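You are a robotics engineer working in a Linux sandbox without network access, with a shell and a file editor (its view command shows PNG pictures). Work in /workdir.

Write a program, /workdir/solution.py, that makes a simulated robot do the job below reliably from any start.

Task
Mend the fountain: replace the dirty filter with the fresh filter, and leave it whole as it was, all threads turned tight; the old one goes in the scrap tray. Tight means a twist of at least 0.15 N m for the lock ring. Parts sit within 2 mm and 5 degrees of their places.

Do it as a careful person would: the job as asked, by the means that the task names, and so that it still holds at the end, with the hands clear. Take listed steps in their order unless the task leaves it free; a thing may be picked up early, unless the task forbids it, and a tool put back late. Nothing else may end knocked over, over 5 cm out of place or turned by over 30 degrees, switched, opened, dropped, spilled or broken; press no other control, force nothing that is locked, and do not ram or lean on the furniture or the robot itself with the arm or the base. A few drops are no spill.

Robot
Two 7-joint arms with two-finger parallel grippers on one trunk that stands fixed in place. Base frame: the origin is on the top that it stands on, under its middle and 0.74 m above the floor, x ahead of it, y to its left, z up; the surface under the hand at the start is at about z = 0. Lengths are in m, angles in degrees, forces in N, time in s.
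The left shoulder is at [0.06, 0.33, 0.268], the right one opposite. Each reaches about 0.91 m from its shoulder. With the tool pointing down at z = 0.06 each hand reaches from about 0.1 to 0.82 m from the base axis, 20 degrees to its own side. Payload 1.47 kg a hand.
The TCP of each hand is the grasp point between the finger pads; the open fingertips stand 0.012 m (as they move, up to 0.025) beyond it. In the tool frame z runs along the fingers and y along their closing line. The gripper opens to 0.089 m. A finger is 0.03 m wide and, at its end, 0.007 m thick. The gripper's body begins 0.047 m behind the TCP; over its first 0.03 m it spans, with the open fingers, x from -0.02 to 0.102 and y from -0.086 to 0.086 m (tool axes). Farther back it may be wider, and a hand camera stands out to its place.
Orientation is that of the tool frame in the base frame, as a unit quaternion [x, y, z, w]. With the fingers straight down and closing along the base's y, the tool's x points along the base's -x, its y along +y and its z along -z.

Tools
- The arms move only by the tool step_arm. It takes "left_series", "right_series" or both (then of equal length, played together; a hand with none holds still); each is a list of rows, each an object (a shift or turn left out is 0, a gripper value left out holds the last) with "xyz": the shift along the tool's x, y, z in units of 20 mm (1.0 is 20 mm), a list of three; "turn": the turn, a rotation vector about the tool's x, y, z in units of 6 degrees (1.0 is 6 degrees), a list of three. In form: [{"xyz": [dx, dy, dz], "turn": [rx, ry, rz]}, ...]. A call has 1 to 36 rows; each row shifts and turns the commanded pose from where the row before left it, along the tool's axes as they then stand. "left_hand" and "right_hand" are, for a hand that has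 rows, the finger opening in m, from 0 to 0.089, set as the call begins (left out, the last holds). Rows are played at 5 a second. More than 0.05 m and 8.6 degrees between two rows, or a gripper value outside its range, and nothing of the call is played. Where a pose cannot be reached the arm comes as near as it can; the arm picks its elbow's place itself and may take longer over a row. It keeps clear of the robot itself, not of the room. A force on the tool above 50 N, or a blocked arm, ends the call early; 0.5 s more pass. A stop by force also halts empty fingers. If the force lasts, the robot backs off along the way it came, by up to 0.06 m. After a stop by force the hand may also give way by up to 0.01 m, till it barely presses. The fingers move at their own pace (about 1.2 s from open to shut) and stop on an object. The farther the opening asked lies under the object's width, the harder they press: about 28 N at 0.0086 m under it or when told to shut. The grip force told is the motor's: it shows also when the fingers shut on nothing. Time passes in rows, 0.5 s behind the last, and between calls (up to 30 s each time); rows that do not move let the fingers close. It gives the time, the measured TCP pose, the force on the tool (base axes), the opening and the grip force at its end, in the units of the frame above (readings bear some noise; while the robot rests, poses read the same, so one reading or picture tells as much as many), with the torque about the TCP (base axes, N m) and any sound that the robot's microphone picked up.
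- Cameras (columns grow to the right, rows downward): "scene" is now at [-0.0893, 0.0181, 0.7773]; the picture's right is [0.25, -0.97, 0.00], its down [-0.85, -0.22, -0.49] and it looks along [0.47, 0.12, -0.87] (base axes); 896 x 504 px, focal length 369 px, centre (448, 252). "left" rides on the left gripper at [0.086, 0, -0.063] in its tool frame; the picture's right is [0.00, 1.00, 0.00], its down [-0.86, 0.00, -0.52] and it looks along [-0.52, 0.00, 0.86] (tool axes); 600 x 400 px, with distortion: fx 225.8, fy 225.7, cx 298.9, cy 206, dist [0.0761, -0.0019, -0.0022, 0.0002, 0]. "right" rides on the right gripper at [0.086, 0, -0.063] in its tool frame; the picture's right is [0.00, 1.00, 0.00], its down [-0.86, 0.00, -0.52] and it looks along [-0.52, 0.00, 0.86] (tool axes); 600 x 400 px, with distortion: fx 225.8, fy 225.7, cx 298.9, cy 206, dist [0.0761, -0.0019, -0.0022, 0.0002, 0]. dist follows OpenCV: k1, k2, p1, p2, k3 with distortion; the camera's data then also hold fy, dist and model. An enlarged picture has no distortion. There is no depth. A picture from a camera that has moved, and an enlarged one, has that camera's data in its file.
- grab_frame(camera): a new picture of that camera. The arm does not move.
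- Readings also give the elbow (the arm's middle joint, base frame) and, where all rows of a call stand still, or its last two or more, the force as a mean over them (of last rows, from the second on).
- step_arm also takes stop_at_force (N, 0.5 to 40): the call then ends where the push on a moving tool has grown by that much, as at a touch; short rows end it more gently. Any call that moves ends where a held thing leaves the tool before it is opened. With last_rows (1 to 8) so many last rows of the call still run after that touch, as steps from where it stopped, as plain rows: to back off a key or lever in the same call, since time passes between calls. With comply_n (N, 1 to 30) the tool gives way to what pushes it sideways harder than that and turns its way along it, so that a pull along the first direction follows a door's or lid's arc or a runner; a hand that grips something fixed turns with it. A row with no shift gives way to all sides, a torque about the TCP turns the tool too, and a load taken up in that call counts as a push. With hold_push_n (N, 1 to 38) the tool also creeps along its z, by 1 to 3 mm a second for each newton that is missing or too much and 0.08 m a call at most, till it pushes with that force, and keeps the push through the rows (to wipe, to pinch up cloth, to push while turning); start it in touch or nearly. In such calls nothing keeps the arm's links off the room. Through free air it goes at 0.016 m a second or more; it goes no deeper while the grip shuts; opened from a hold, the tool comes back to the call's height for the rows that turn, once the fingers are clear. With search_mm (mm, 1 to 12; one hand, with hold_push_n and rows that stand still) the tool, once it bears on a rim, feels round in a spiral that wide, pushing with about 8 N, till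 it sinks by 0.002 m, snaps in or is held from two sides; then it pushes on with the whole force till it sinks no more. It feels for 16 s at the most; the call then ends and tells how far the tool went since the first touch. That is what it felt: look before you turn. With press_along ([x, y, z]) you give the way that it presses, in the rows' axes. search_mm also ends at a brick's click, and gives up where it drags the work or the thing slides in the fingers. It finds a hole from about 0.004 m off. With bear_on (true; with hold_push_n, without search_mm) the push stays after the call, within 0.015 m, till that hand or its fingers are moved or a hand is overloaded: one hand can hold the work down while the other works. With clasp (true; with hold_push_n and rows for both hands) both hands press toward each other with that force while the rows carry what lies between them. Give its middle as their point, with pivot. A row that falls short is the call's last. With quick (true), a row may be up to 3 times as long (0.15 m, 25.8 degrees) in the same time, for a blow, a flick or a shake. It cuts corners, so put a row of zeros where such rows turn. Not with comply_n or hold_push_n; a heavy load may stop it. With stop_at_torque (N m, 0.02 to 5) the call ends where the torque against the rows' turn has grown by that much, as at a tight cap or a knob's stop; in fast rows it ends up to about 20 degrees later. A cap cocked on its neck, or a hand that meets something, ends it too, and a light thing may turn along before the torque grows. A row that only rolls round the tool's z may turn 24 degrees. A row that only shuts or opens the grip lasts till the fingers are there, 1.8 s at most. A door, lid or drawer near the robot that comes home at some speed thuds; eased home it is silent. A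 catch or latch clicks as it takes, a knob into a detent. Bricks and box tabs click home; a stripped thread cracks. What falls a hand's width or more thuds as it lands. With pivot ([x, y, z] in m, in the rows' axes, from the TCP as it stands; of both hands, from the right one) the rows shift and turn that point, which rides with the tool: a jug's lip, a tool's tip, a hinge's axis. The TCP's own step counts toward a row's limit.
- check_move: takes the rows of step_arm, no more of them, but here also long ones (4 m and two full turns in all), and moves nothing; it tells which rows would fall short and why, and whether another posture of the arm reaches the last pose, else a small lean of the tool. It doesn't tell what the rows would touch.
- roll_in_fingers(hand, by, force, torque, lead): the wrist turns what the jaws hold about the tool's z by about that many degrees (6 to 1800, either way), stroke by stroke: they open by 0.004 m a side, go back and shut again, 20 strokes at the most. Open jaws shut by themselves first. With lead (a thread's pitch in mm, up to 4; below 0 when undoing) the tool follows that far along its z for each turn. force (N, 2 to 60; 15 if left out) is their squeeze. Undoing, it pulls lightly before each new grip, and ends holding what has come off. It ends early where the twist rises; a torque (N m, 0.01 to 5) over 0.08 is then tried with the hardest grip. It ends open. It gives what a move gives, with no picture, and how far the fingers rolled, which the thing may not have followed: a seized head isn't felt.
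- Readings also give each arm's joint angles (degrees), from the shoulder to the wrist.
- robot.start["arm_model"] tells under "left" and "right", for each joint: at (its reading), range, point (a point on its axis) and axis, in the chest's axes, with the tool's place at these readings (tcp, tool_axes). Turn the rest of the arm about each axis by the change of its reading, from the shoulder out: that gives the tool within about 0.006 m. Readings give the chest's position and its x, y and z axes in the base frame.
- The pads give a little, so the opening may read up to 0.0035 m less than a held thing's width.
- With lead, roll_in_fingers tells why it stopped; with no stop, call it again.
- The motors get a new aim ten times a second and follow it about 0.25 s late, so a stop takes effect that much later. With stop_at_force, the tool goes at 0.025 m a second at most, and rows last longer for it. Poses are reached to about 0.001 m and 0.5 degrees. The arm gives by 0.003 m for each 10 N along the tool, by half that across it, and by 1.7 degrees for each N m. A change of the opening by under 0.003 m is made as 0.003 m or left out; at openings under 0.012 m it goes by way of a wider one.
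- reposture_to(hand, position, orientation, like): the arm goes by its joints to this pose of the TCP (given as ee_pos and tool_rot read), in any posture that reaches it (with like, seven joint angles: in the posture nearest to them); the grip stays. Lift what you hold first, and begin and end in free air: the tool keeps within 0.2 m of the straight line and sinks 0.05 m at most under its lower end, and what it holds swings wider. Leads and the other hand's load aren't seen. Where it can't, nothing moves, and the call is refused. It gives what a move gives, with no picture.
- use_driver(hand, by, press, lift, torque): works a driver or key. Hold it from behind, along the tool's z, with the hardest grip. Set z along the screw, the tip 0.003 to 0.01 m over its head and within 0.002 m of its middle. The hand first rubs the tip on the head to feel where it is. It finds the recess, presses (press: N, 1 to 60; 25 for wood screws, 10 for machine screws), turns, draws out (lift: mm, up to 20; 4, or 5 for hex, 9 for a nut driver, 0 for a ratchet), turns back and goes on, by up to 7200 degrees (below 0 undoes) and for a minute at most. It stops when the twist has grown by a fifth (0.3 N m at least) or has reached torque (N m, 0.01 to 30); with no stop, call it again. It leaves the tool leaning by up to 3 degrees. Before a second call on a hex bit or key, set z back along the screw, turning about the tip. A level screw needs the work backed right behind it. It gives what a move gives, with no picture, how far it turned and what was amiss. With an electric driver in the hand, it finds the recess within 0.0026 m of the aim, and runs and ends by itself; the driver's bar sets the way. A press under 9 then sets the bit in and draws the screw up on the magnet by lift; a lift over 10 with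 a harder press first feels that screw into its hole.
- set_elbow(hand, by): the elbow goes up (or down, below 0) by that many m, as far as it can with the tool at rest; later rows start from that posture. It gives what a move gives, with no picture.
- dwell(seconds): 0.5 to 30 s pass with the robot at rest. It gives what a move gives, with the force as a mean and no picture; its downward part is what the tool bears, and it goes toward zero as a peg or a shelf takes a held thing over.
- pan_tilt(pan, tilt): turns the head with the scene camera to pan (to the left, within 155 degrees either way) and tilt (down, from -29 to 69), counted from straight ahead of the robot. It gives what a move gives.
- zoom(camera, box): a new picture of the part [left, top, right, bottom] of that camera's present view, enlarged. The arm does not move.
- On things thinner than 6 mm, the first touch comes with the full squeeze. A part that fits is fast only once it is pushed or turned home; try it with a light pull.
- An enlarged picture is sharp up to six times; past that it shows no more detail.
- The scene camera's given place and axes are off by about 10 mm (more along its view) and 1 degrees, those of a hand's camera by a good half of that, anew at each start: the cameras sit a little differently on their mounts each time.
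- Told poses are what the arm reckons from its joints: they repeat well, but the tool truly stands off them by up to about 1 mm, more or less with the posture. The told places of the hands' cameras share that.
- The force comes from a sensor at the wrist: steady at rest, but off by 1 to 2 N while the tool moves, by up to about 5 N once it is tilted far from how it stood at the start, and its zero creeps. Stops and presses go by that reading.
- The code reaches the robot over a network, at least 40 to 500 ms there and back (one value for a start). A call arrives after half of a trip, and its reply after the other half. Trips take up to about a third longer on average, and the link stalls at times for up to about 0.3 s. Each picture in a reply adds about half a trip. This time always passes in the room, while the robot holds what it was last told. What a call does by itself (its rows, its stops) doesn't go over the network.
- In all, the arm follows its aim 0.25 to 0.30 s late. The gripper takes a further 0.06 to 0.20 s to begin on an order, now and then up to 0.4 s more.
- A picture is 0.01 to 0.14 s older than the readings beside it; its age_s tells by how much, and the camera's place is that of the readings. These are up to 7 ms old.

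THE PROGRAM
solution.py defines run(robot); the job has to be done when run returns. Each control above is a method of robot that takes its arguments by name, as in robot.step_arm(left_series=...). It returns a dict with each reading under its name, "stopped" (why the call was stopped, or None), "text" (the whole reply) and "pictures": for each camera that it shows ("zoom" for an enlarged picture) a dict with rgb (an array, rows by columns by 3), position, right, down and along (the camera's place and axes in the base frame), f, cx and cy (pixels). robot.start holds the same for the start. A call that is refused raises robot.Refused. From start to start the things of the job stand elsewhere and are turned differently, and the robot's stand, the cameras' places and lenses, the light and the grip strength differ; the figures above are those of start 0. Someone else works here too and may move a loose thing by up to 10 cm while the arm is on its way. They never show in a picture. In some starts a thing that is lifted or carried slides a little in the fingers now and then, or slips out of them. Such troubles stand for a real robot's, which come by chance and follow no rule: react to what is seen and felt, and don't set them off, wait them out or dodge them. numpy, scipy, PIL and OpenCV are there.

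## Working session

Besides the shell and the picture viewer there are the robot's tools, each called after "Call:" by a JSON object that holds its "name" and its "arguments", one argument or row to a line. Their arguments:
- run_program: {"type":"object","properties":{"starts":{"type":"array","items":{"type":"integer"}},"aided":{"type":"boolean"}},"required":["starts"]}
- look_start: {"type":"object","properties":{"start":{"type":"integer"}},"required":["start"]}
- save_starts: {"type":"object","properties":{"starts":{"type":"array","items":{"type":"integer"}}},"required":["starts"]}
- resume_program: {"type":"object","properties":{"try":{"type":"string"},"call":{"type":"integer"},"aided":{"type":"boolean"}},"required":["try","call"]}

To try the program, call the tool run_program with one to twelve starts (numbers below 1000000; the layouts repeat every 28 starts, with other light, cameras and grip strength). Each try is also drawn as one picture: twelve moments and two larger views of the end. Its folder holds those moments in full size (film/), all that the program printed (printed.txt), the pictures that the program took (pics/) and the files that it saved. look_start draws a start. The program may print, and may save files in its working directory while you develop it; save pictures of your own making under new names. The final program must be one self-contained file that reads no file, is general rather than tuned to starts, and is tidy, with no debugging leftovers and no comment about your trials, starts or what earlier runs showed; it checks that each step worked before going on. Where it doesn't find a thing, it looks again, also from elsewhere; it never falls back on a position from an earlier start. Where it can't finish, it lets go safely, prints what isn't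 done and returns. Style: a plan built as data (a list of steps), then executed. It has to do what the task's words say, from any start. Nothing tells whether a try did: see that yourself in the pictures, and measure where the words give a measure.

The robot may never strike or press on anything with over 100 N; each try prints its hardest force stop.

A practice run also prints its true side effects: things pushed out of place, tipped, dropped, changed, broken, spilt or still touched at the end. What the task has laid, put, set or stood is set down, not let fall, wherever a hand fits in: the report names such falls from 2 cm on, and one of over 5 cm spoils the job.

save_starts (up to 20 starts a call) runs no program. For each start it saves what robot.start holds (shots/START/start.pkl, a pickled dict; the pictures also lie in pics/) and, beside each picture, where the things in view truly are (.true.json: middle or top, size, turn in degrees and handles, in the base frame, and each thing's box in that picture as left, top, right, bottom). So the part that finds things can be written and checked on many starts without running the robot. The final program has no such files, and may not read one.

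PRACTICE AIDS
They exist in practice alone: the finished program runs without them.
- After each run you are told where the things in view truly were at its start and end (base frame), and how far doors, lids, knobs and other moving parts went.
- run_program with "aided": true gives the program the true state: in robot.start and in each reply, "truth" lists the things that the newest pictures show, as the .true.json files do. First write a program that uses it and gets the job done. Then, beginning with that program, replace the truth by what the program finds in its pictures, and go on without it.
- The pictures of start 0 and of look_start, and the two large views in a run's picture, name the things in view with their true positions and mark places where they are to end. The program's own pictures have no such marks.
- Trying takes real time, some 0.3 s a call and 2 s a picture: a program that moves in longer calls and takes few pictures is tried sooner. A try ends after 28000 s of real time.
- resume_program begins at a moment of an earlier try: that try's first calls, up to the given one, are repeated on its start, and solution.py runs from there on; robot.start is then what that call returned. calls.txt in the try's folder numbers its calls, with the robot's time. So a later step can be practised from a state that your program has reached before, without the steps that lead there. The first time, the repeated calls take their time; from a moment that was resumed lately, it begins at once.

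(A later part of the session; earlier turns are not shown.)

View /workdir/dev/m0.jpg

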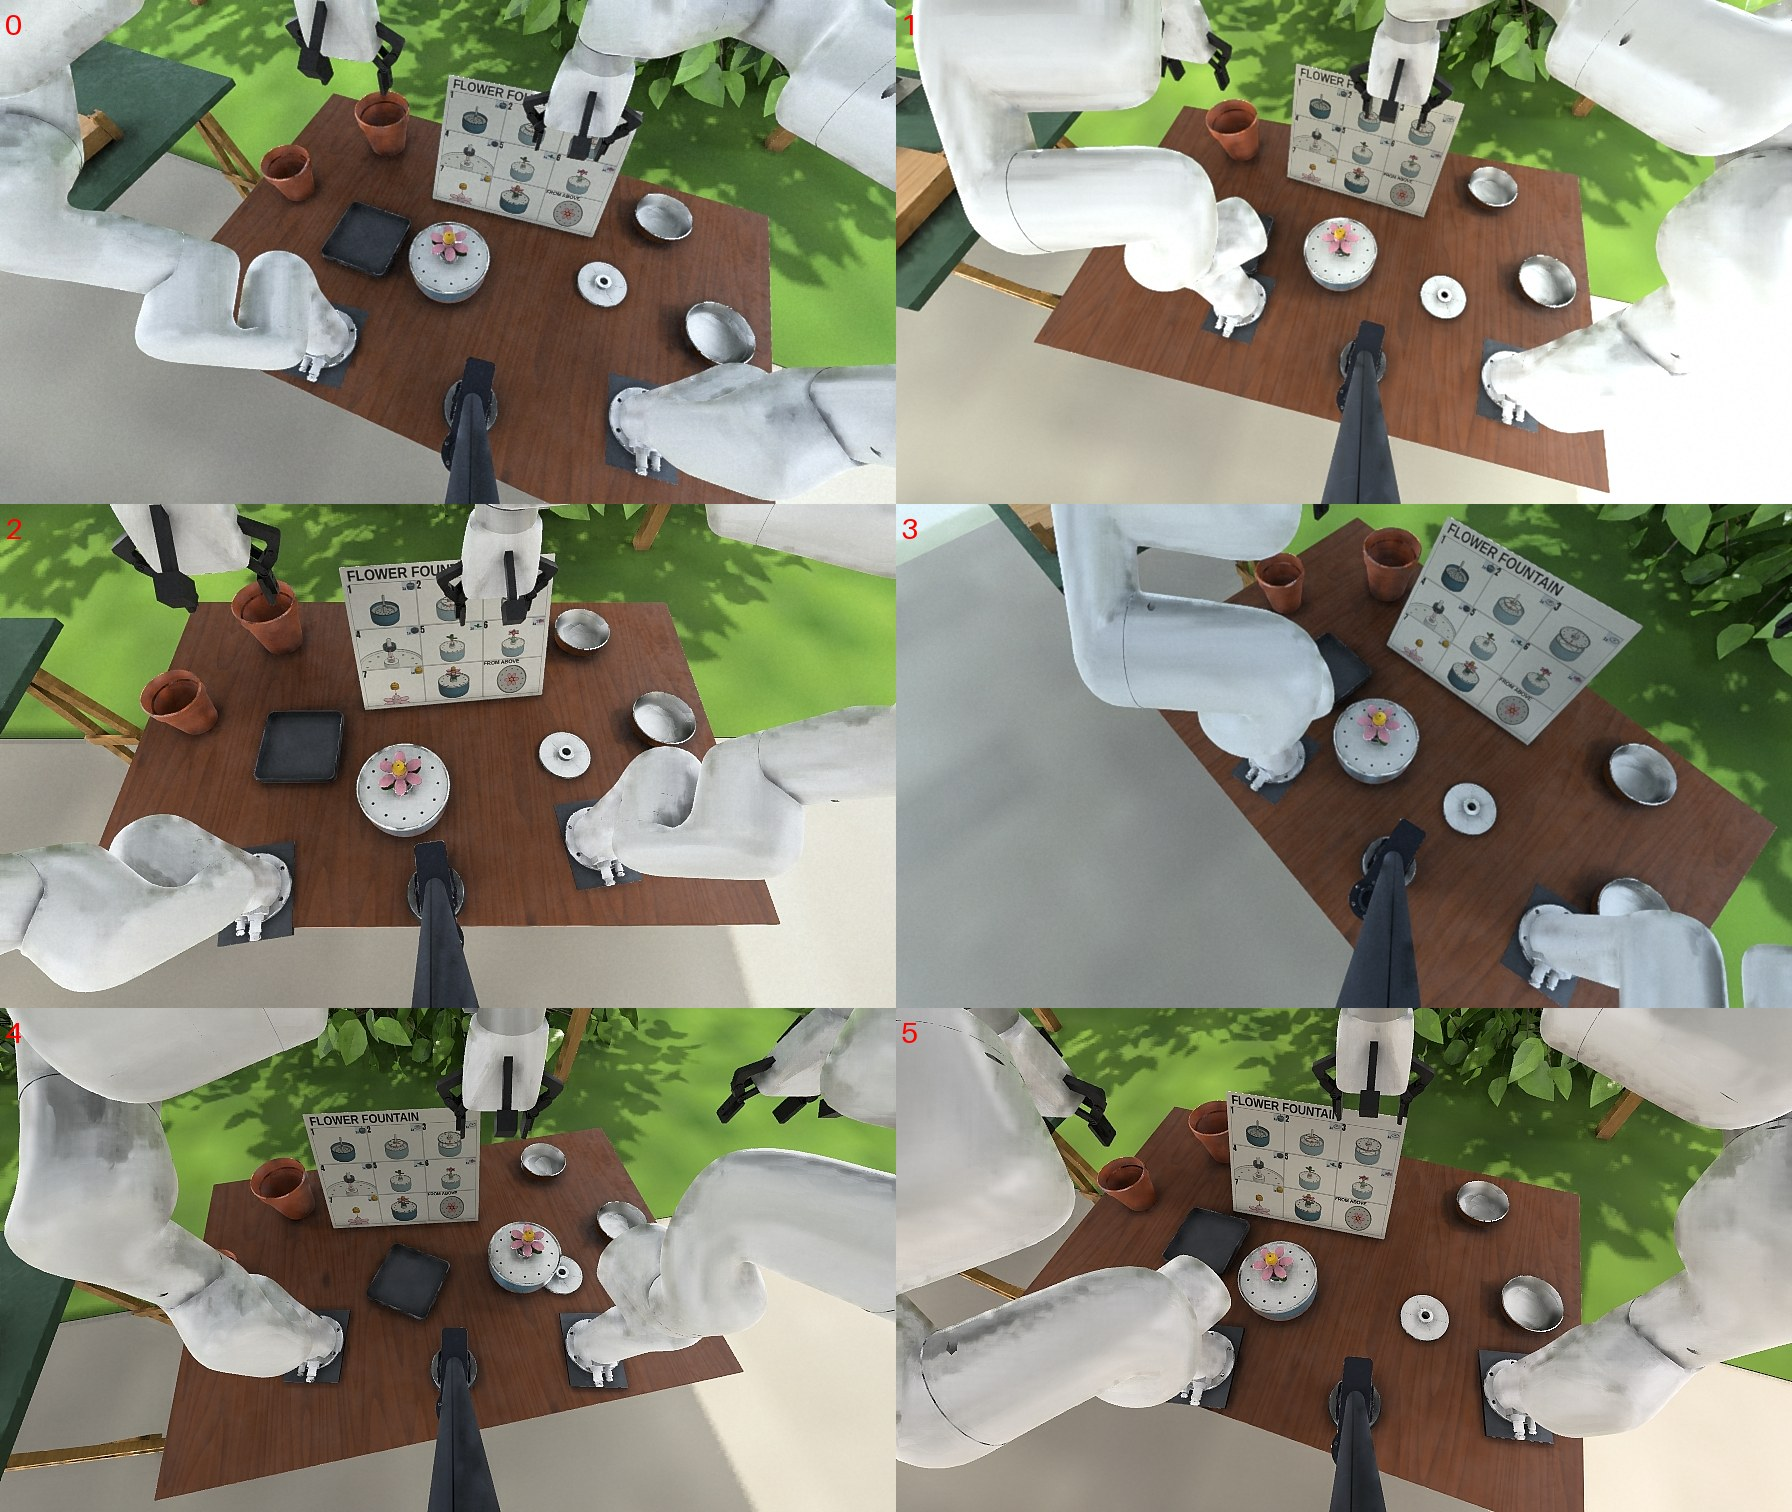

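View /workdir/dev/m6.jpg

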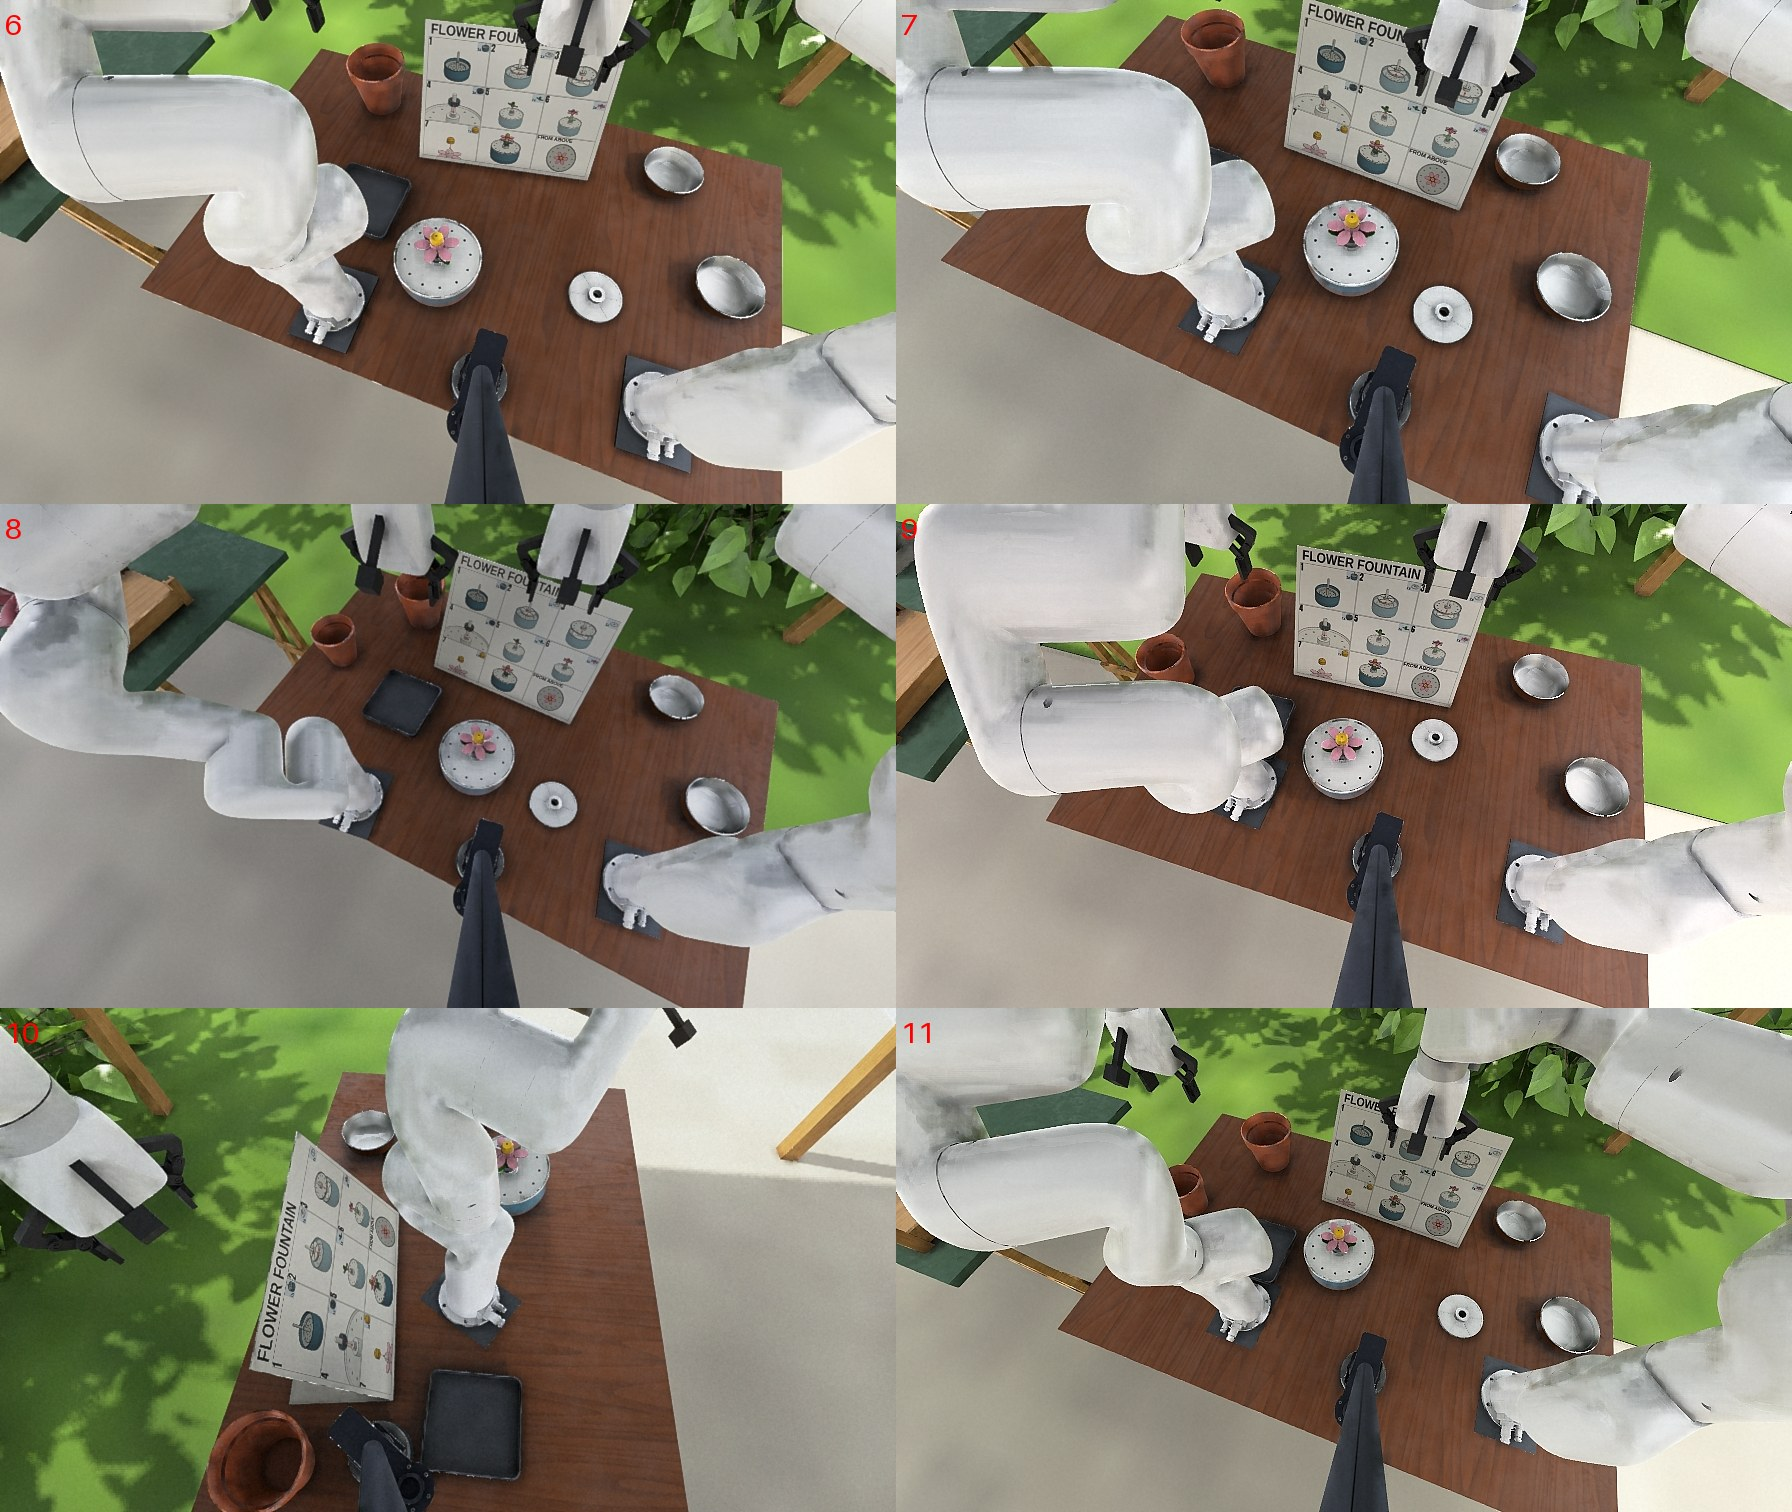

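```bash
cd /workdir; python3 -c "
from PIL import Image, ImageDraw
W=Image.new('RGB',(896*2,504*3))
for i,s in enumerate([12,13,21,26,27,20]):
    im=Image.open(f'shots/{s}/pics/000_scene.png').convert('RGB')
    ImageDraw.Draw(im).text((5,5),str(s),fill=(255,0,0),font_size=30)
    W.paste(im,((i%2)*896,(i//2)*504))
W.save(f'dev/m.jpg',quality=88)
"
cat > solution.py <<'E'
def run(robot):
    r=robot.step_arm(right_series=[{"xyz":[0,-2,0]}]*7)
    print(r['text']); print(r.keys(), r['pictures'].keys())
    for box in ([425,65,625,245],[435,85,555,160],[430,125,550,200],[500,100,620,175],[495,160,615,240],[405,215,495,305],[570,255,635,315]):
        r=robot.zoom(camera='scene',box=box)
        print(r['text'],{k:(v if k!='rgb' else v.shape) for k,v in r['pictures']['zoom'].items()})
    r=robot.grab_frame(camera='left'); print(r['text'],r.keys())
E
```

```text
(no output)
```

View /workdir/dev/m.jpg

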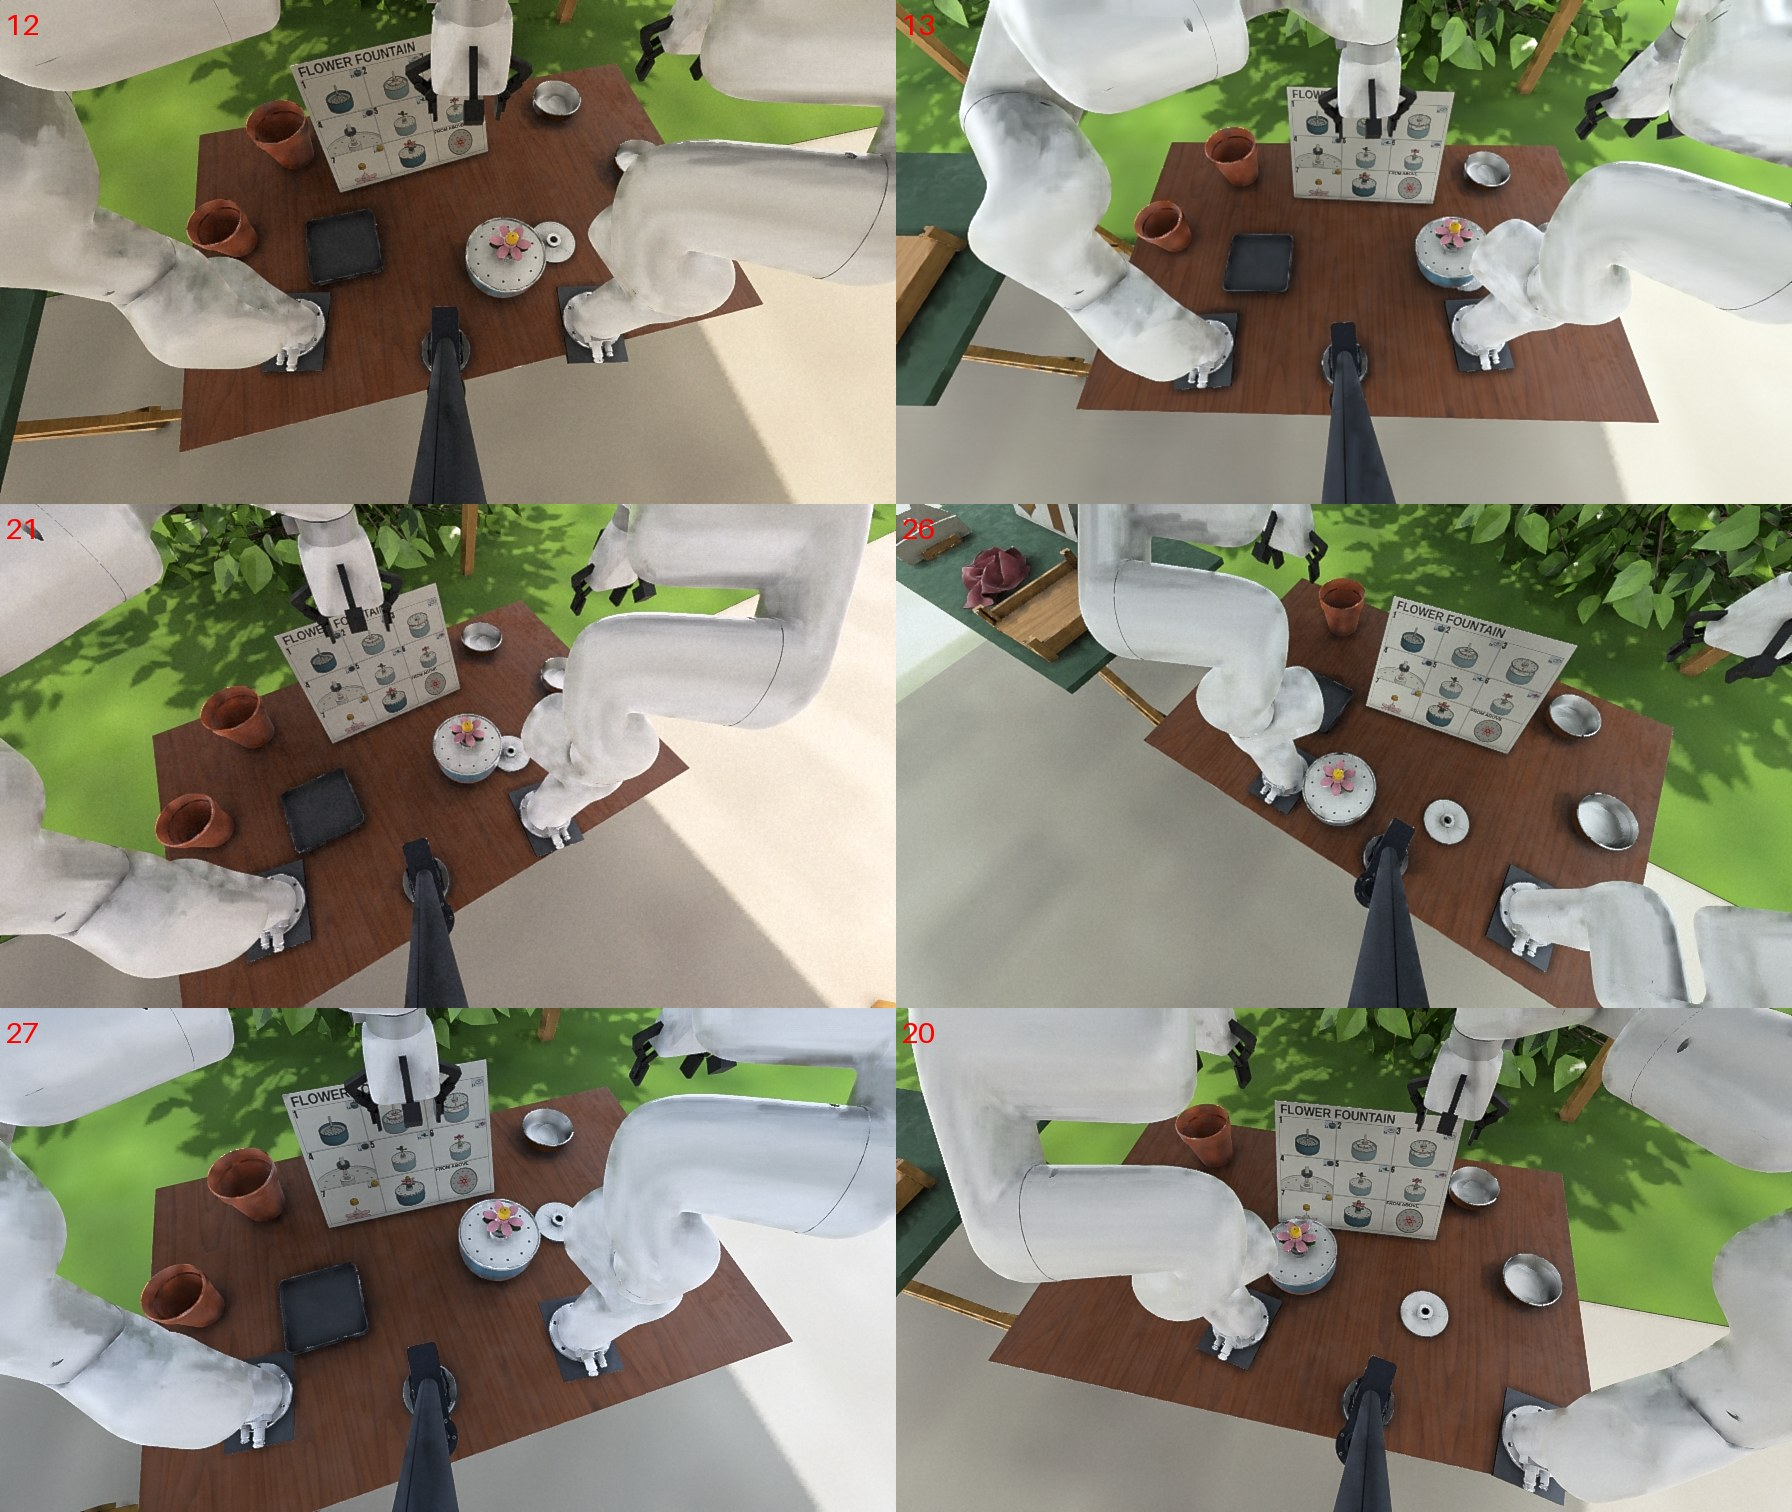

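Call:
{"name": "run_program", "arguments": {
  "starts": [0],
  "aided": true
}}

```text
start 0: the program ran to its end; ended at 4 s after 9 calls; force stops 0; side effects: none; picture: runs/003_start0/film.png
truly, at the start (base frame, m): fountain basin middle [0.281, 0.115, 0.08], turned -102.0 degrees; drinking dish middle [0.281, 0.115, 0.081], turned -102.0 degrees; fresh filter middle [0.337, -0.236, 0.011], turned -87.0 degrees; flower stem middle [0.281, 0.115, 0.122], turned -102.0 degrees; petal ring middle [0.281, 0.115, 0.144], turned -102.0 degrees; lock ring middle [0.281, 0.115, 0.1], turned -102.0 degrees; nozzle cap middle [0.281, 0.115, 0.16], turned -102.0 degrees; scrap top [0.316, 0.332, 0.004], turned -97.0 degrees; fountain leaflet middle [0.567, -0.002, 0.132], turned -92.0 degrees; scrap tray middle [0.316, 0.332, 0.011], turned -97.0 degrees
truly, at the end (base frame, m): fountain basin middle [0.281, 0.115, 0.08], turned -102.0 degrees; drinking dish middle [0.281, 0.115, 0.081], turned -102.0 degrees; fresh filter middle [0.337, -0.236, 0.011], turned -87.0 degrees; flower stem middle [0.281, 0.115, 0.122], turned -102.0 degrees; petal ring middle [0.281, 0.115, 0.144], turned -102.0 degrees; lock ring middle [0.281, 0.115, 0.1], turned -102.0 degrees; nozzle cap middle [0.281, 0.115, 0.16], turned -102.0 degrees; scrap top [0.316, 0.332, 0.004], turned -97.0 degrees; steel cat dish middle [0.543, -0.363, 0.021], turned -97.0 degrees; steel cat dish middle [0.267, -0.468, 0.021], turned -97.0 degrees; scrap tray middle [0.316, 0.332, 0.011], turned -97.0 degrees
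 'right_ee_pos', 'right_tool_rot', 'right_contact_force', 'right_ft_torque', 'right_width', 'right_grip_force', 'right_joint angles', 'right_elbow', "right joints allow a turn about the tool's z of", 'chest position', 'chest axes', 'head pan, tilt', 'truth', 'pictures']) dict_keys([])
2.80 times; it has an f, cx and cy of its own {'position': array([-0.0893,  0.0181,  0.7773]), 'right': array([ 0.2482, -0.9687,  0.    ]), 'down': array([-0.8466, -0.2169, -0.4861]), 'along': array([ 0.4709,  0.1206, -0.8739]), 'f': 1033.7, 'cx': 232.4, 'cy': 523.6, 'age_s': 0.034, 'rgb': (504, 896, 3)}
6.72 times; it has an f, cx and cy of its own {'position': array([-0.0893,  0.0181,  0.7773]), 'right': array([ 0.2482, -0.9687,  0.    ]), 'down': array([-0.8466, -0.2169, -0.4861]), 'along': array([ 0.4709,  0.1206, -0.8739]), 'f': 2480.9, 'cx': 132.2, 'cy': 1122.2, 'age_s': 0.031, 'rgb': (504, 896, 3)}
6.72 times; it has an f, cx and cy of its own {'position': array([-0.0893,  0.0181,  0.7773]), 'right': array([ 0.2482, -0.9687,  0.    ]), 'down': array([-0.8466, -0.2169, -0.4861]), 'along': array([ 0.4709,  0.1206, -0.8739]), 'f': 2480.9, 'cx': 165.8, 'cy': 853.4, 'age_s': 0.038, 'rgb': (504, 896, 3)}
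6.72 times; it has an f, cx and cy of its own {'position': array([-0.0893,  0.0181,  0.7773]), 'right': array([ 0.2482, -0.9687,  0.    ]), 'down': array([-0.8466, -0.2169, -0.4861]), 'along': array([ 0.4709,  0.1206, -0.8739]), 'f': 2480.9, 'cx': -304.6, 'cy': 1021.4, 'age_s': 0.035, 'rgb': (504, 896, 3)}
6.30 times; it has an f, cx and cy of its own {'position': array([-0.0893,  0.0181,  0.7773]), 'right': array([ 0.2482, -0.9687,  0.    ]), 'down': array([-0.8466, -0.2169, -0.4861]), 'along': array([ 0.4709,  0.1206, -0.8739]), 'f': 2325.8, 'cx': -226.1, 'cy': 579.6, 'age_s': 0.043, 'rgb': (504, 896, 3)}
5.60 times; it has an f, cx and cy of its own {'position': array([-0.0893,  0.0181,  0.7773]), 'right': array([ 0.2482, -0.9687,  0.    ]), 'down': array([-0.8466, -0.2169, -0.4861]), 'along': array([ 0.4709,  0.1206, -0.8739]), 'f': 2067.4, 'cx': 436.8, 'cy': 207.2, 'age_s': 0.027, 'rgb': (504, 896, 3)}
8.40 times; it has an f, cx and cy of its own {'position': array([-0.0893,  0.0181,  0.7773]), 'right': array([ 0.2482, -0.9687,  0.    ]), 'down': array([-0.8466, -0.2169, -0.4861]), 'along': array([ 0.4709,  0.1206, -0.8739]), 'f': 3101.1, 'cx': -849.8, 'cy': -25.2, 'age_s': 0.024, 'rgb': (504, 896, 3)}
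taken dict_keys(['stopped', 'text', 'taken', 'truth', 'pictures'])
```

```bash
cd /workdir; ls runs/*; ls runs/003_start0/*; head -30 runs/003_start0/printed.txt; cat runs/003_start0/calls.txt
cat > dev/mont.py <<'E'
import sys
from PIL import Image, ImageDraw
import os
def mont(files,out,cols=2,w=None):
    ims=[Image.open(f).convert('RGB') for f in files]
    if w: ims=[i.resize((w,int(i.height*w/i.width)),Image.LANCZOS) for i in ims]
    cw=max(i.width for i in ims); ch=max(i.height for i in ims)
    rows=(len(ims)+cols-1)//cols
    W=Image.new('RGB',(cw*cols,ch*rows))
    for k,i in enumerate(ims):
        ImageDraw.Draw(i).text((3,3),os.path.basename(files[k]),fill=(255,0,0),font_size=14)
        W.paste(i,((k%cols)*cw,(k//cols)*ch))
    W.save(out,quality=88)
if __name__=='__main__':
    mont(sys.argv[3:],'/workdir/dev/m.jpg',int(sys.argv[1]),int(sys.argv[2]) or None)
E
python3 dev/mont.py 2 0 $(ls runs/003_start0/pics/*zoom*.png | tail -6)
```

```text
calls.txt
film
film.png
pics
printed.txt
solution.py
runs/003_start0/calls.txt
runs/003_start0/film.png
runs/003_start0/printed.txt
runs/003_start0/solution.py

runs/003_start0/film:
00_0s.png
01_0s.png
02_0s.png
03_0s.png
04_0s.png
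05_0s.png
06_4s.png
07_4s.png
08_4s.png
09_4s.png
10_4s.png
11_4s.png

runs/003_start0/pics:
000_left.json
000_left.png
000_right.json
000_right.png
000_scene.json
000_scene.png
002_zoom.json
002_zoom.png
003_zoom.json
003_zoom.png
004_zoom.json
004_zoom.png
005_zoom.json
005_zoom.png
006_zoom.json
006_zoom.png
007_zoom.json
007_zoom.png
008_zoom.json
008_zoom.png
009_left.json
009_left.png
time: 2.8
left_ee_pos: [0.3642, 0.2854, 0.4266]
left_tool_rot: [-0.001, 1.0, 0.001, 0.0]
left_contact_force: [-0.1, 0.0, 0.0]
left_ft_torque: [0.01, -0.02, -0.01]
left_width: 0.0887
left_grip_force: 0.0
left_joint angles: [68.5, -40.6, -34.1, 109.9, -22.2, 104.4, -144.5]
left_elbow: [0.0299, 0.4881, 0.5191]
right_ee_pos: [0.3878, -0.3374, 0.3503]
right_tool_rot: [0.0, 1.0, 0.0, 0.0]
right_contact_force: [0.0, -0.2, 0.2]
right_ft_torque: [0.03, -0.01, 0.0]
right_width: 0.0887
right_grip_force: 0.0
right_joint angles: [25.0, -31.2, -19.1, 123.7, -9.8, 86.1, -170.8]
right_elbow: [-0.0319, -0.392, 0.544]
right joints allow a turn about the tool's z of: [360.0, -70.0]
chest position: [0.0, 0.0, 0.268]
chest axes: [[1.0, 0.0, 0.0], [0.0, 1.0, 0.0], [0.0, 0.0, 1.0]]
head pan, tilt: [14.4, 60.9]
dict_keys(['stopped', 'text', 'time', 'left_ee_pos', 'left_tool_rot', 'left_contact_force', 'left_ft_torque', 'left_width', 'left_grip_force', 'left_joint angles', 'left_elbow', 'right_ee_pos', 'right_tool_rot', 'right_contact_force', 'right_ft_torque', 'right_width', 'right_grip_force', 'right_joint angles', 'right_elbow', "right joints allow a turn about the tool's z of", 'chest position', 'chest axes', 'head pan, tilt', 'truth', 'pictures']) dict_keys([])
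2.80 times; it has an f, cx and cy of its own {'position': array([-0.0893,  0.0181,  0.7773]), 'right': array([ 0.2482, -0.9687,  0.    ]), 'down': array([-0.8466, -0.2169, -0.4861]), 'along': array([ 0.4709,  0.1206, -0.8739]), 'f': 1033.7, 'cx': 232.4, 'cy': 523.6, 'age_s': 0.034, 'rgb': (504, 896, 3)}
6.72 times; it has an f, cx and cy of its own {'position': array([-0.0893,  0.0181,  0.7773]), 'right': array([ 0.2482, -0.9687,  0.    ]), 'down': array([-0.8466, -0.2169, -0.4861]), 'along': array([ 0.4709,  0.1206, -0.8739]), 'f': 2480.9, 'cx': 132.2, 'cy': 1122.2, 'age_s': 0.031, 'rgb': (504, 896, 3)}
6.72 times; it has an f, cx and cy of its own {'position': array([-0.0893,  0.0181,  0.7773]), 'right': array([ 0.2482, -0.9687,  0.    ]), 'down': array([-0.8466, -0.2169, -0.4861]), 'along': array([ 0.4709,  0.1206, -0.8739]), 'f': 2480.9, 'cx': 165.8, 'cy': 853.4, 'age_s': 0.038, 'rgb': (504, 896, 3)}
6.72 times; it has an f, cx and cy of its own {'position': array([-0.0893,  0.0181,  0.7773]), 'right': array([ 0.2482, -0.9687,  0.    ]), 'down': array([-0.8466, -0.2169, -0.4861]), 'along': array([ 0.4709,  0.1206, -0.8739]), 'f': 2480.9, 'cx': -304.6, 'cy': 1021.4, 'age_s': 0.035, 'rgb': (504, 896, 3)}
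6.30 times; it has an f, cx and cy of its own {'position': array([-0.0893,  0.0181,  0.7773]), 'right': array([ 0.2482, -0.9687,  0.    ]), 'down': array([-0.8466, -0.2169, -0.4861]), 'along': array([ 0.4709,  0.1206, -0.8739]), 'f': 2325.8, 'cx': -226.1, 'cy': 579.6, 'age_s': 0.043, 'rgb': (504, 896, 3)}
5.60 times; it has an f, cx and cy of its own {'position': array([-0.0893,  0.0181,  0.7773]), 'right': array([ 0.2482, -0.9687,  0.    ]), 'down': array([-0.8466, -0.2169, -0.4861]), 'along': array([ 0.4709,  0.1206, -0.8739]), 'f': 2067.4, 'cx': 436.8, 'cy': 207.2, 'age_s': 0.027, 'rgb': (504, 896, 3)}
8.40 times; it has an f, cx and cy of its own {'position': array([-0.0893,  0.0181,  0.7773]), 'right': array([ 0.2482, -0.9687,  0.    ]), 'down': array([-0.8466, -0.2169, -0.4861]), 'along': array([ 0.4709,  0.1206, -0.8739]), 'f': 3101.1, 'cx': -849.8, 'cy': -25.2, 'age_s': 0.024, 'rgb': (504, 896, 3)}
taken dict_keys(['stopped', 'text', 'taken', 'truth', 'pictures'])
1 2.8 s step_arm
2 2.9 s zoom
3 3.0 s zoom
4 3.2 s zoom
5 3.3 s zoom
6 3.4 s zoom
7 3.6 s zoom
8 3.7 s zoom
9 3.9 s grab_frame
```

View /workdir/dev/m.jpg

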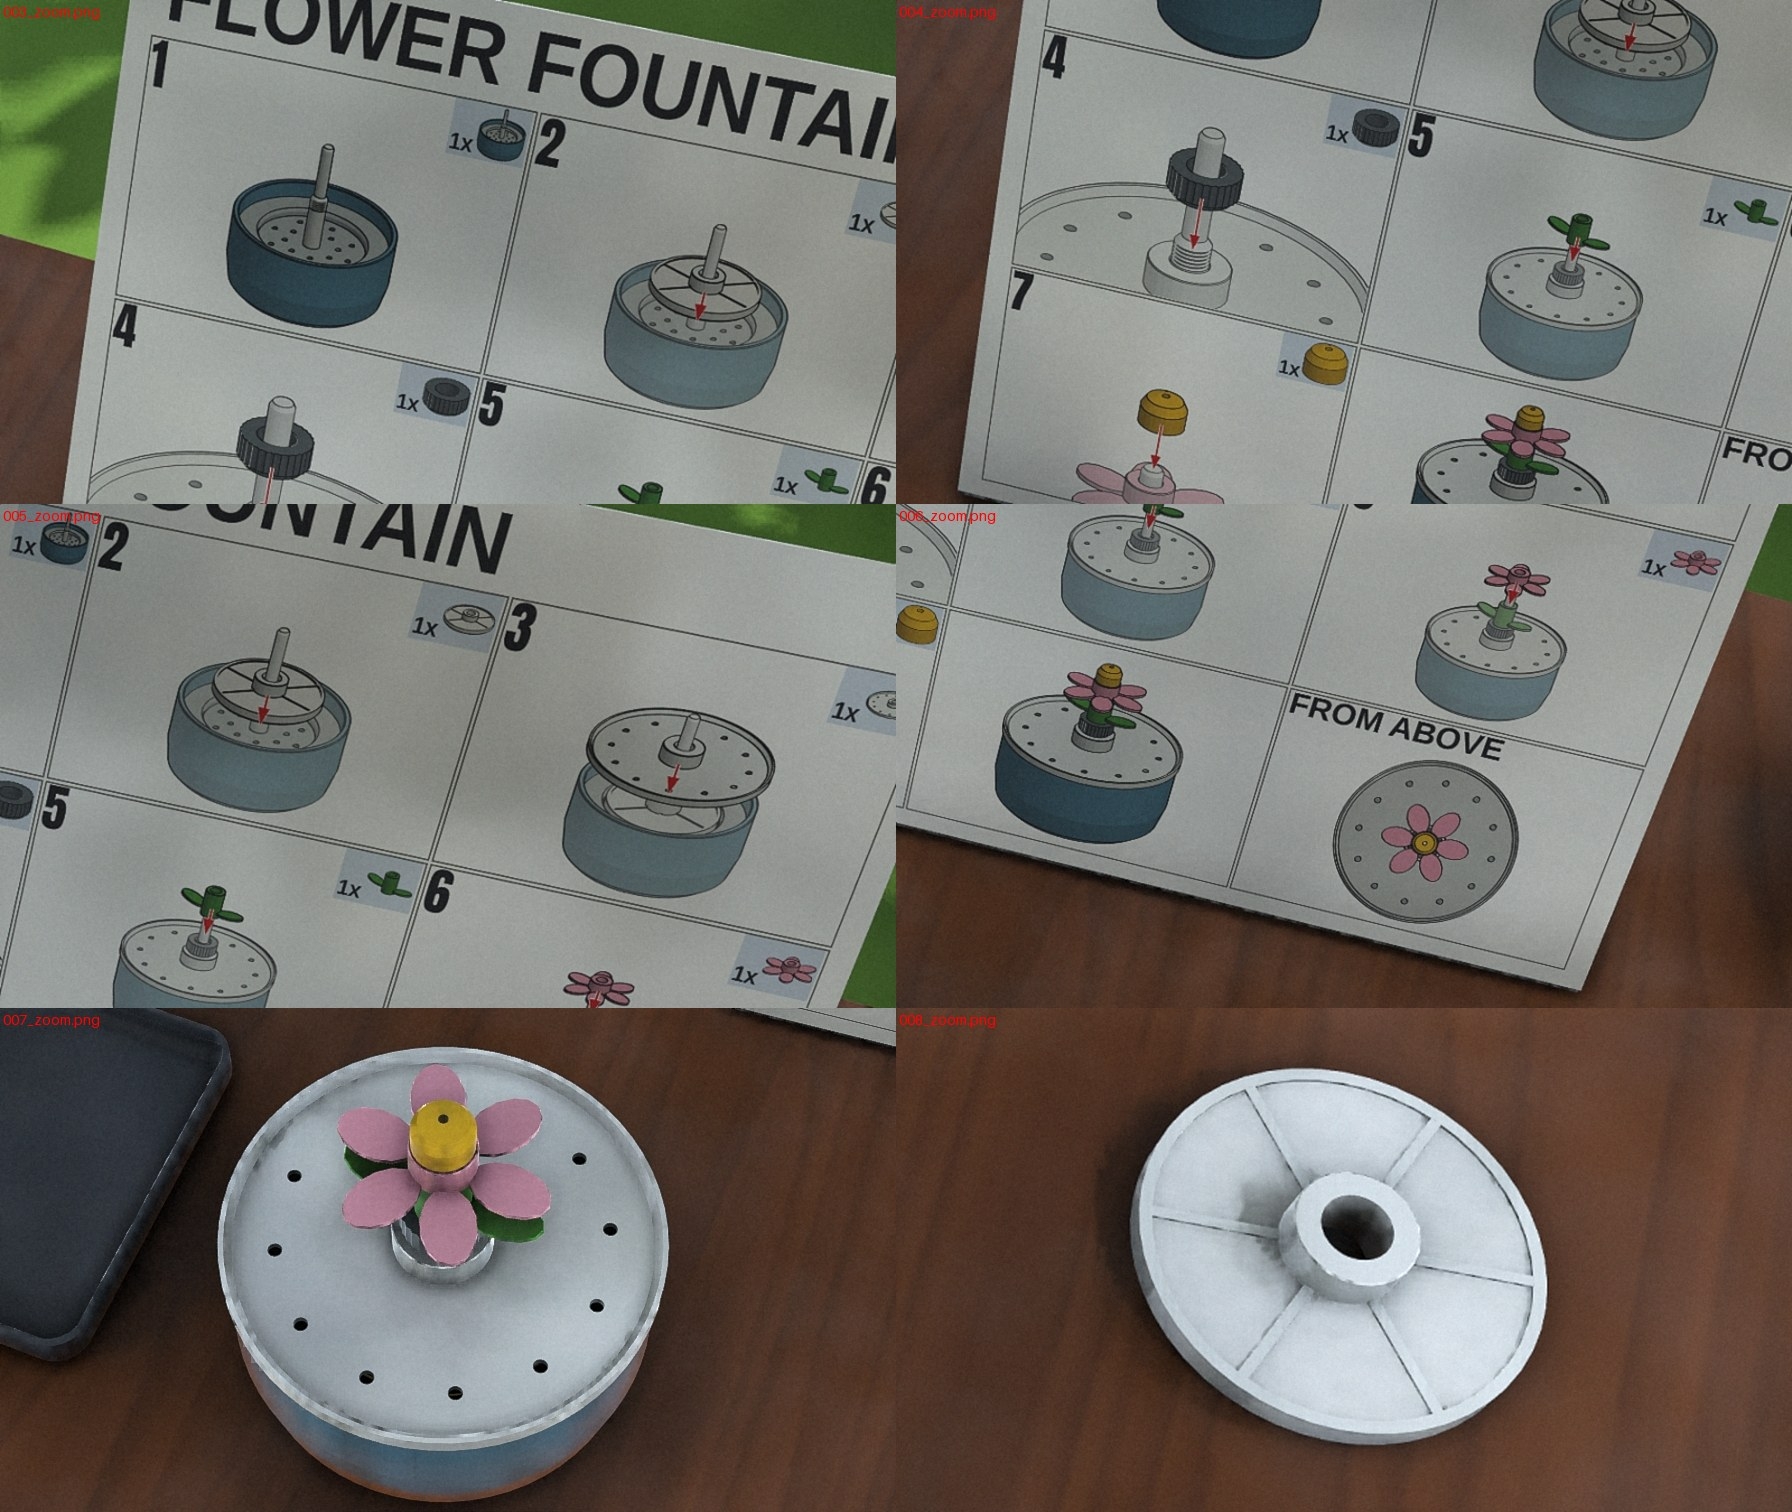

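```bash
cd /workdir; cat > dev/lib0.py <<'E'
import numpy as np, pickle
from scipy.spatial.transform import Rotation as Rot
np.set_printoptions(precision=4,suppress=True,linewidth=160)
def ori(heading,lean=0.0):
    return (Rot.from_euler('z',heading,degrees=True)*Rot.from_euler('y',180-lean,degrees=True)).as_matrix()
class B:
    def __init__(s,robot): s.r=robot; s.last=robot.start; s.log=[]
    def upd(s,r):
        if 'time' in r: s.last=r
        return r
    def fresh(s):
        if 'time' not in s.last: s.upd(s.r.dwell(seconds=0.5))
    def pose(s,h): return np.array(s.last[h+'_ee_pos']),Rot.from_quat(s.last[h+'_tool_rot']).as_matrix()
    def rows(s,p0,R0,p,R,v=0.03,w=8.0):
        rv=Rot.from_matrix(R0.T@R).as_rotvec()
        n=int(max(1,np.ceil(np.linalg.norm(p-p0)/v),np.ceil(np.degrees(np.linalg.norm(rv))/w)))
        out=[]
        for i in range(n):
            Ri=R0@Rot.from_rotvec(rv*i/n).as_matrix()
            out.append({'xyz':(Ri.T@(p-p0)/n/0.02).tolist(),'turn':(np.degrees(rv)/n/6).tolist()})
        return out
    def go(s,h,p=None,R=None,d=None,v=0.03,w=8.0,grip=None,say=True,**k):
        p0,R0=s.pose(h)
        p=p0+np.array(d if d is not None else [0,0,0]) if p is None else np.array(p,float)
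        R=R0 if R is None else R
        rows=s.rows(p0,R0,p,R,v,w)
        while rows:
            a={h+'_series':rows[:36]}; rows=rows[36:]
            if grip is not None: a[h+'_hand']=grip
            r=s.upd(s.r.step_arm(**a,**k))
            if r['stopped']: break
        if say: s.say(h,'go err %s'%np.round((s.pose(h)[0]-p)*1000,1))
        return r
    def grip(s,h,w,n=1):
        r=s.upd(s.r.step_arm(**{h+'_series':[{}]*n,h+'_hand':w})); s.say(h,'grip'); return r
    def say(s,h,t=''):
        r=s.last
        extra={k:v for k,v in r.items() if not(k.startswith(('left_','right_','chest','head')) or k in('text','time','truth','pictures','arm_model') or 'joints allow' in k) and v}
        print(r['time'],h[0],t,r[h+'_ee_pos'],'F',r[h+'_contact_force'],'T',r[h+'_ft_torque'],'w',r[h+'_width'],r[h+'_grip_force'],extra or '')
    def pic(s,cam,box=None,names=()):
        r=s.r.grab_frame(camera=cam) if box is None else s.r.zoom(camera=cam,box=[float(b) for b in box])
        for t in r.get('truth',[]) if isinstance(r.get('truth',[]),list) else r['truth']['things']:
            if any(n in t['name'] for n in names): print('   ',t['name'],t.get('centre'),t['yaw'],t.get('tilt'))
        return r
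E
cat dev/lib0.py - > solution.py <<'E'
def run(robot):
    b=B(robot); h='right'; c=np.array([0.281,0.115,0])
    print(type(robot.start['truth']))
    b.go('left',[0.36,0.45,0.40])
    b.go(h,c+[0,0,0.25],ori(30))
    b.go(h,c+[0,0,0.25],ori(30))
    b.go(h,c+[0,0,0.25],ori(30))
    b.grip(h,0.04)
    b.pic(h)
    b.go(h,c+[0,0,0.178],ori(30),v=0.01,stop_at_force=5)
    b.go(h,c+[0,0,0.178],ori(30))
    b.pic(h,[200,80,400,280],['cap','basin'])
    b.pic('scene',[395,185,505,305])
    b.grip(h,0.0)
    b.pic(h,[200,80,400,280],['cap','basin'])
    for i in range(10):
        b.go(h,d=[0,0,0.0015])
    b.pic(h,[200,80,400,280],['cap','basin'])
    print(robot.check_move(right_series=[{'xyz':[0,10,0]},{'xyz':[0,20,0]}]))
    print(robot.check_move(right_series=[{'xyz':[0,1,0]}]))
E
```

```text
(no output)
```

Call:
{"name": "run_program", "arguments": {
  "starts": [0],
  "aided": true
}}

```text
start 0: the program ran to its end; ended at 23 s after 25 calls; force stops 0; side effects: ff eye is still touched; picture: runs/004_start0/film.png
truly, at the start (base frame, m): fountain basin middle [0.281, 0.115, 0.08], turned -102.0 degrees; drinking dish middle [0.281, 0.115, 0.081], turned -102.0 degrees; fresh filter middle [0.337, -0.236, 0.011], turned -87.0 degrees; flower stem middle [0.281, 0.115, 0.122], turned -102.0 degrees; petal ring middle [0.281, 0.115, 0.144], turned -102.0 degrees; lock ring middle [0.281, 0.115, 0.1], turned -102.0 degrees; nozzle cap middle [0.281, 0.115, 0.16], turned -102.0 degrees; scrap top [0.316, 0.332, 0.004], turned -97.0 degrees; fountain leaflet middle [0.567, -0.002, 0.132], turned -92.0 degrees; scrap tray middle [0.316, 0.332, 0.011], turned -97.0 degrees
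truly, at the end (base frame, m): fountain basin middle [0.282, 0.113, 0.094], turned -103.0 degrees; drinking dish middle [0.282, 0.114, 0.095], turned -103.0 degrees; fresh filter middle [0.337, -0.236, 0.011], turned -87.0 degrees; flower stem middle [0.281, 0.114, 0.135], turned -103.0 degrees; petal ring middle [0.281, 0.115, 0.157], turned -103.0 degrees; lock ring middle [0.282, 0.114, 0.114], turned -103.0 degrees; nozzle cap middle [0.281, 0.115, 0.174], turned -102.0 degrees; scrap top [0.316, 0.332, 0.004], turned -97.0 degrees; scrap tray middle [0.316, 0.332, 0.011], turned -97.0 degrees; fountain leaflet middle [0.567, -0.002, 0.132], turned -92.0 degrees; clay flowerpot middle [0.422, 0.57, 0.052], turned -97.0 degrees; clay flowerpot middle [0.641, 0.391, 0.063], turned -97.0 degrees
.0, 'tilt': 1, 'foot_top_z': [0.165, 0.182]}, {'name': 'scrap', 'top': [0.316, 0.332, 0.004], 'size': [0.164, 0.164], 'yaw': -97.0}, {'name': 'scrap tray', 'centre': [0.316, 0.332, 0.011], 'size': [0.17, 0.17, 0.022], 'yaw': -97.0, 'tilt': 0, 'foot_top_z': [0.0, 0.022]}, {'name': 'fountain leaflet', 'centre': [0.567, -0.002, 0.132], 'size': [0.42, 0.193, 0.265], 'yaw': -92.0, 'tilt': 0, 'foot_top_z': [0.0, 0.265]}, {'name': 'clay flowerpot', 'centre': [0.422, 0.57, 0.052], 'size': [0.12, 0.117, 0.106], 'yaw': -97.0, 'tilt': 0, 'foot_top_z': [0.0, 0.105]}, {'name': 'clay flowerpot', 'centre': [0.641, 0.391, 0.063], 'size': [0.144, 0.14, 0.127], 'yaw': -97.0, 'tilt': 0, 'foot_top_z': [0.0, 0.126]}], 'pictures': {}}
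{'stopped': None, 'text': 'every row is in reach', 'every row is in reach': '', 'truth': [{'name': 'fountain basin', 'centre': [0.282, 0.113, 0.094], 'size': [0.173, 0.173, 0.16], 'yaw': -103.0, 'tilt': 1, 'foot_top_z': [0.012, 0.175]}, {'name': 'drinking dish', 'centre': [0.282, 0.114, 0.095], 'size': [0.176, 0.176, 0.023], 'yaw': -103.0, 'tilt': 1, 'foot_top_z': [0.082, 0.108]}, {'name': 'fresh filter', 'centre': [0.337, -0.236, 0.011], 'size': [0.11, 0.107, 0.022], 'yaw': -87.0, 'tilt': 0, 'foot_top_z': [0.0, 0.022]}, {'name': 'flower stem', 'centre': [0.281, 0.114, 0.136], 'size': [0.084, 0.021, 0.03], 'yaw': -103.0, 'tilt': 1, 'foot_top_z': [0.12, 0.151]}, {'name': 'petal ring', 'centre': [0.281, 0.115, 0.157], 'size': [0.086, 0.076, 0.014], 'yaw': -103.0, 'tilt': 1, 'foot_top_z': [0.15, 0.165]}, {'name': 'lock ring', 'centre': [0.282, 0.114, 0.114], 'size': [0.034, 0.034, 0.014], 'yaw': -103.0, 'tilt': 1, 'foot_top_z': [0.106, 0.121]}, {'name': 'nozzle cap', 'centre': [0.281, 0.115, 0.174], 'size': [0.024, 0.024, 0.016], 'yaw': -102.0, 'tilt': 1, 'foot_top_z': [0.165, 0.182]}, {'name': 'scrap', 'top': [0.316, 0.332, 0.004], 'size': [0.164, 0.164], 'yaw': -97.0}, {'name': 'scrap tray', 'centre': [0.316, 0.332, 0.011], 'size': [0.17, 0.17, 0.022], 'yaw': -97.0, 'tilt': 0, 'foot_top_z': [0.0, 0.022]}, {'name': 'fountain leaflet', 'centre': [0.567, -0.002, 0.132], 'size': [0.42, 0.193, 0.265], 'yaw': -92.0, 'tilt': 0, 'foot_top_z': [0.0, 0.265]}, {'name': 'clay flowerpot', 'centre': [0.422, 0.57, 0.052], 'size': [0.12, 0.117, 0.106], 'yaw': -97.0, 'tilt': 0, 'foot_top_z': [0.0, 0.105]}, {'name': 'clay flowerpot', 'centre': [0.641, 0.391, 0.063], 'size': [0.144, 0.14, 0.127], 'yaw': -97.0, 'tilt': 0, 'foot_top_z': [0.0, 0.126]}], 'pictures': {}}
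```

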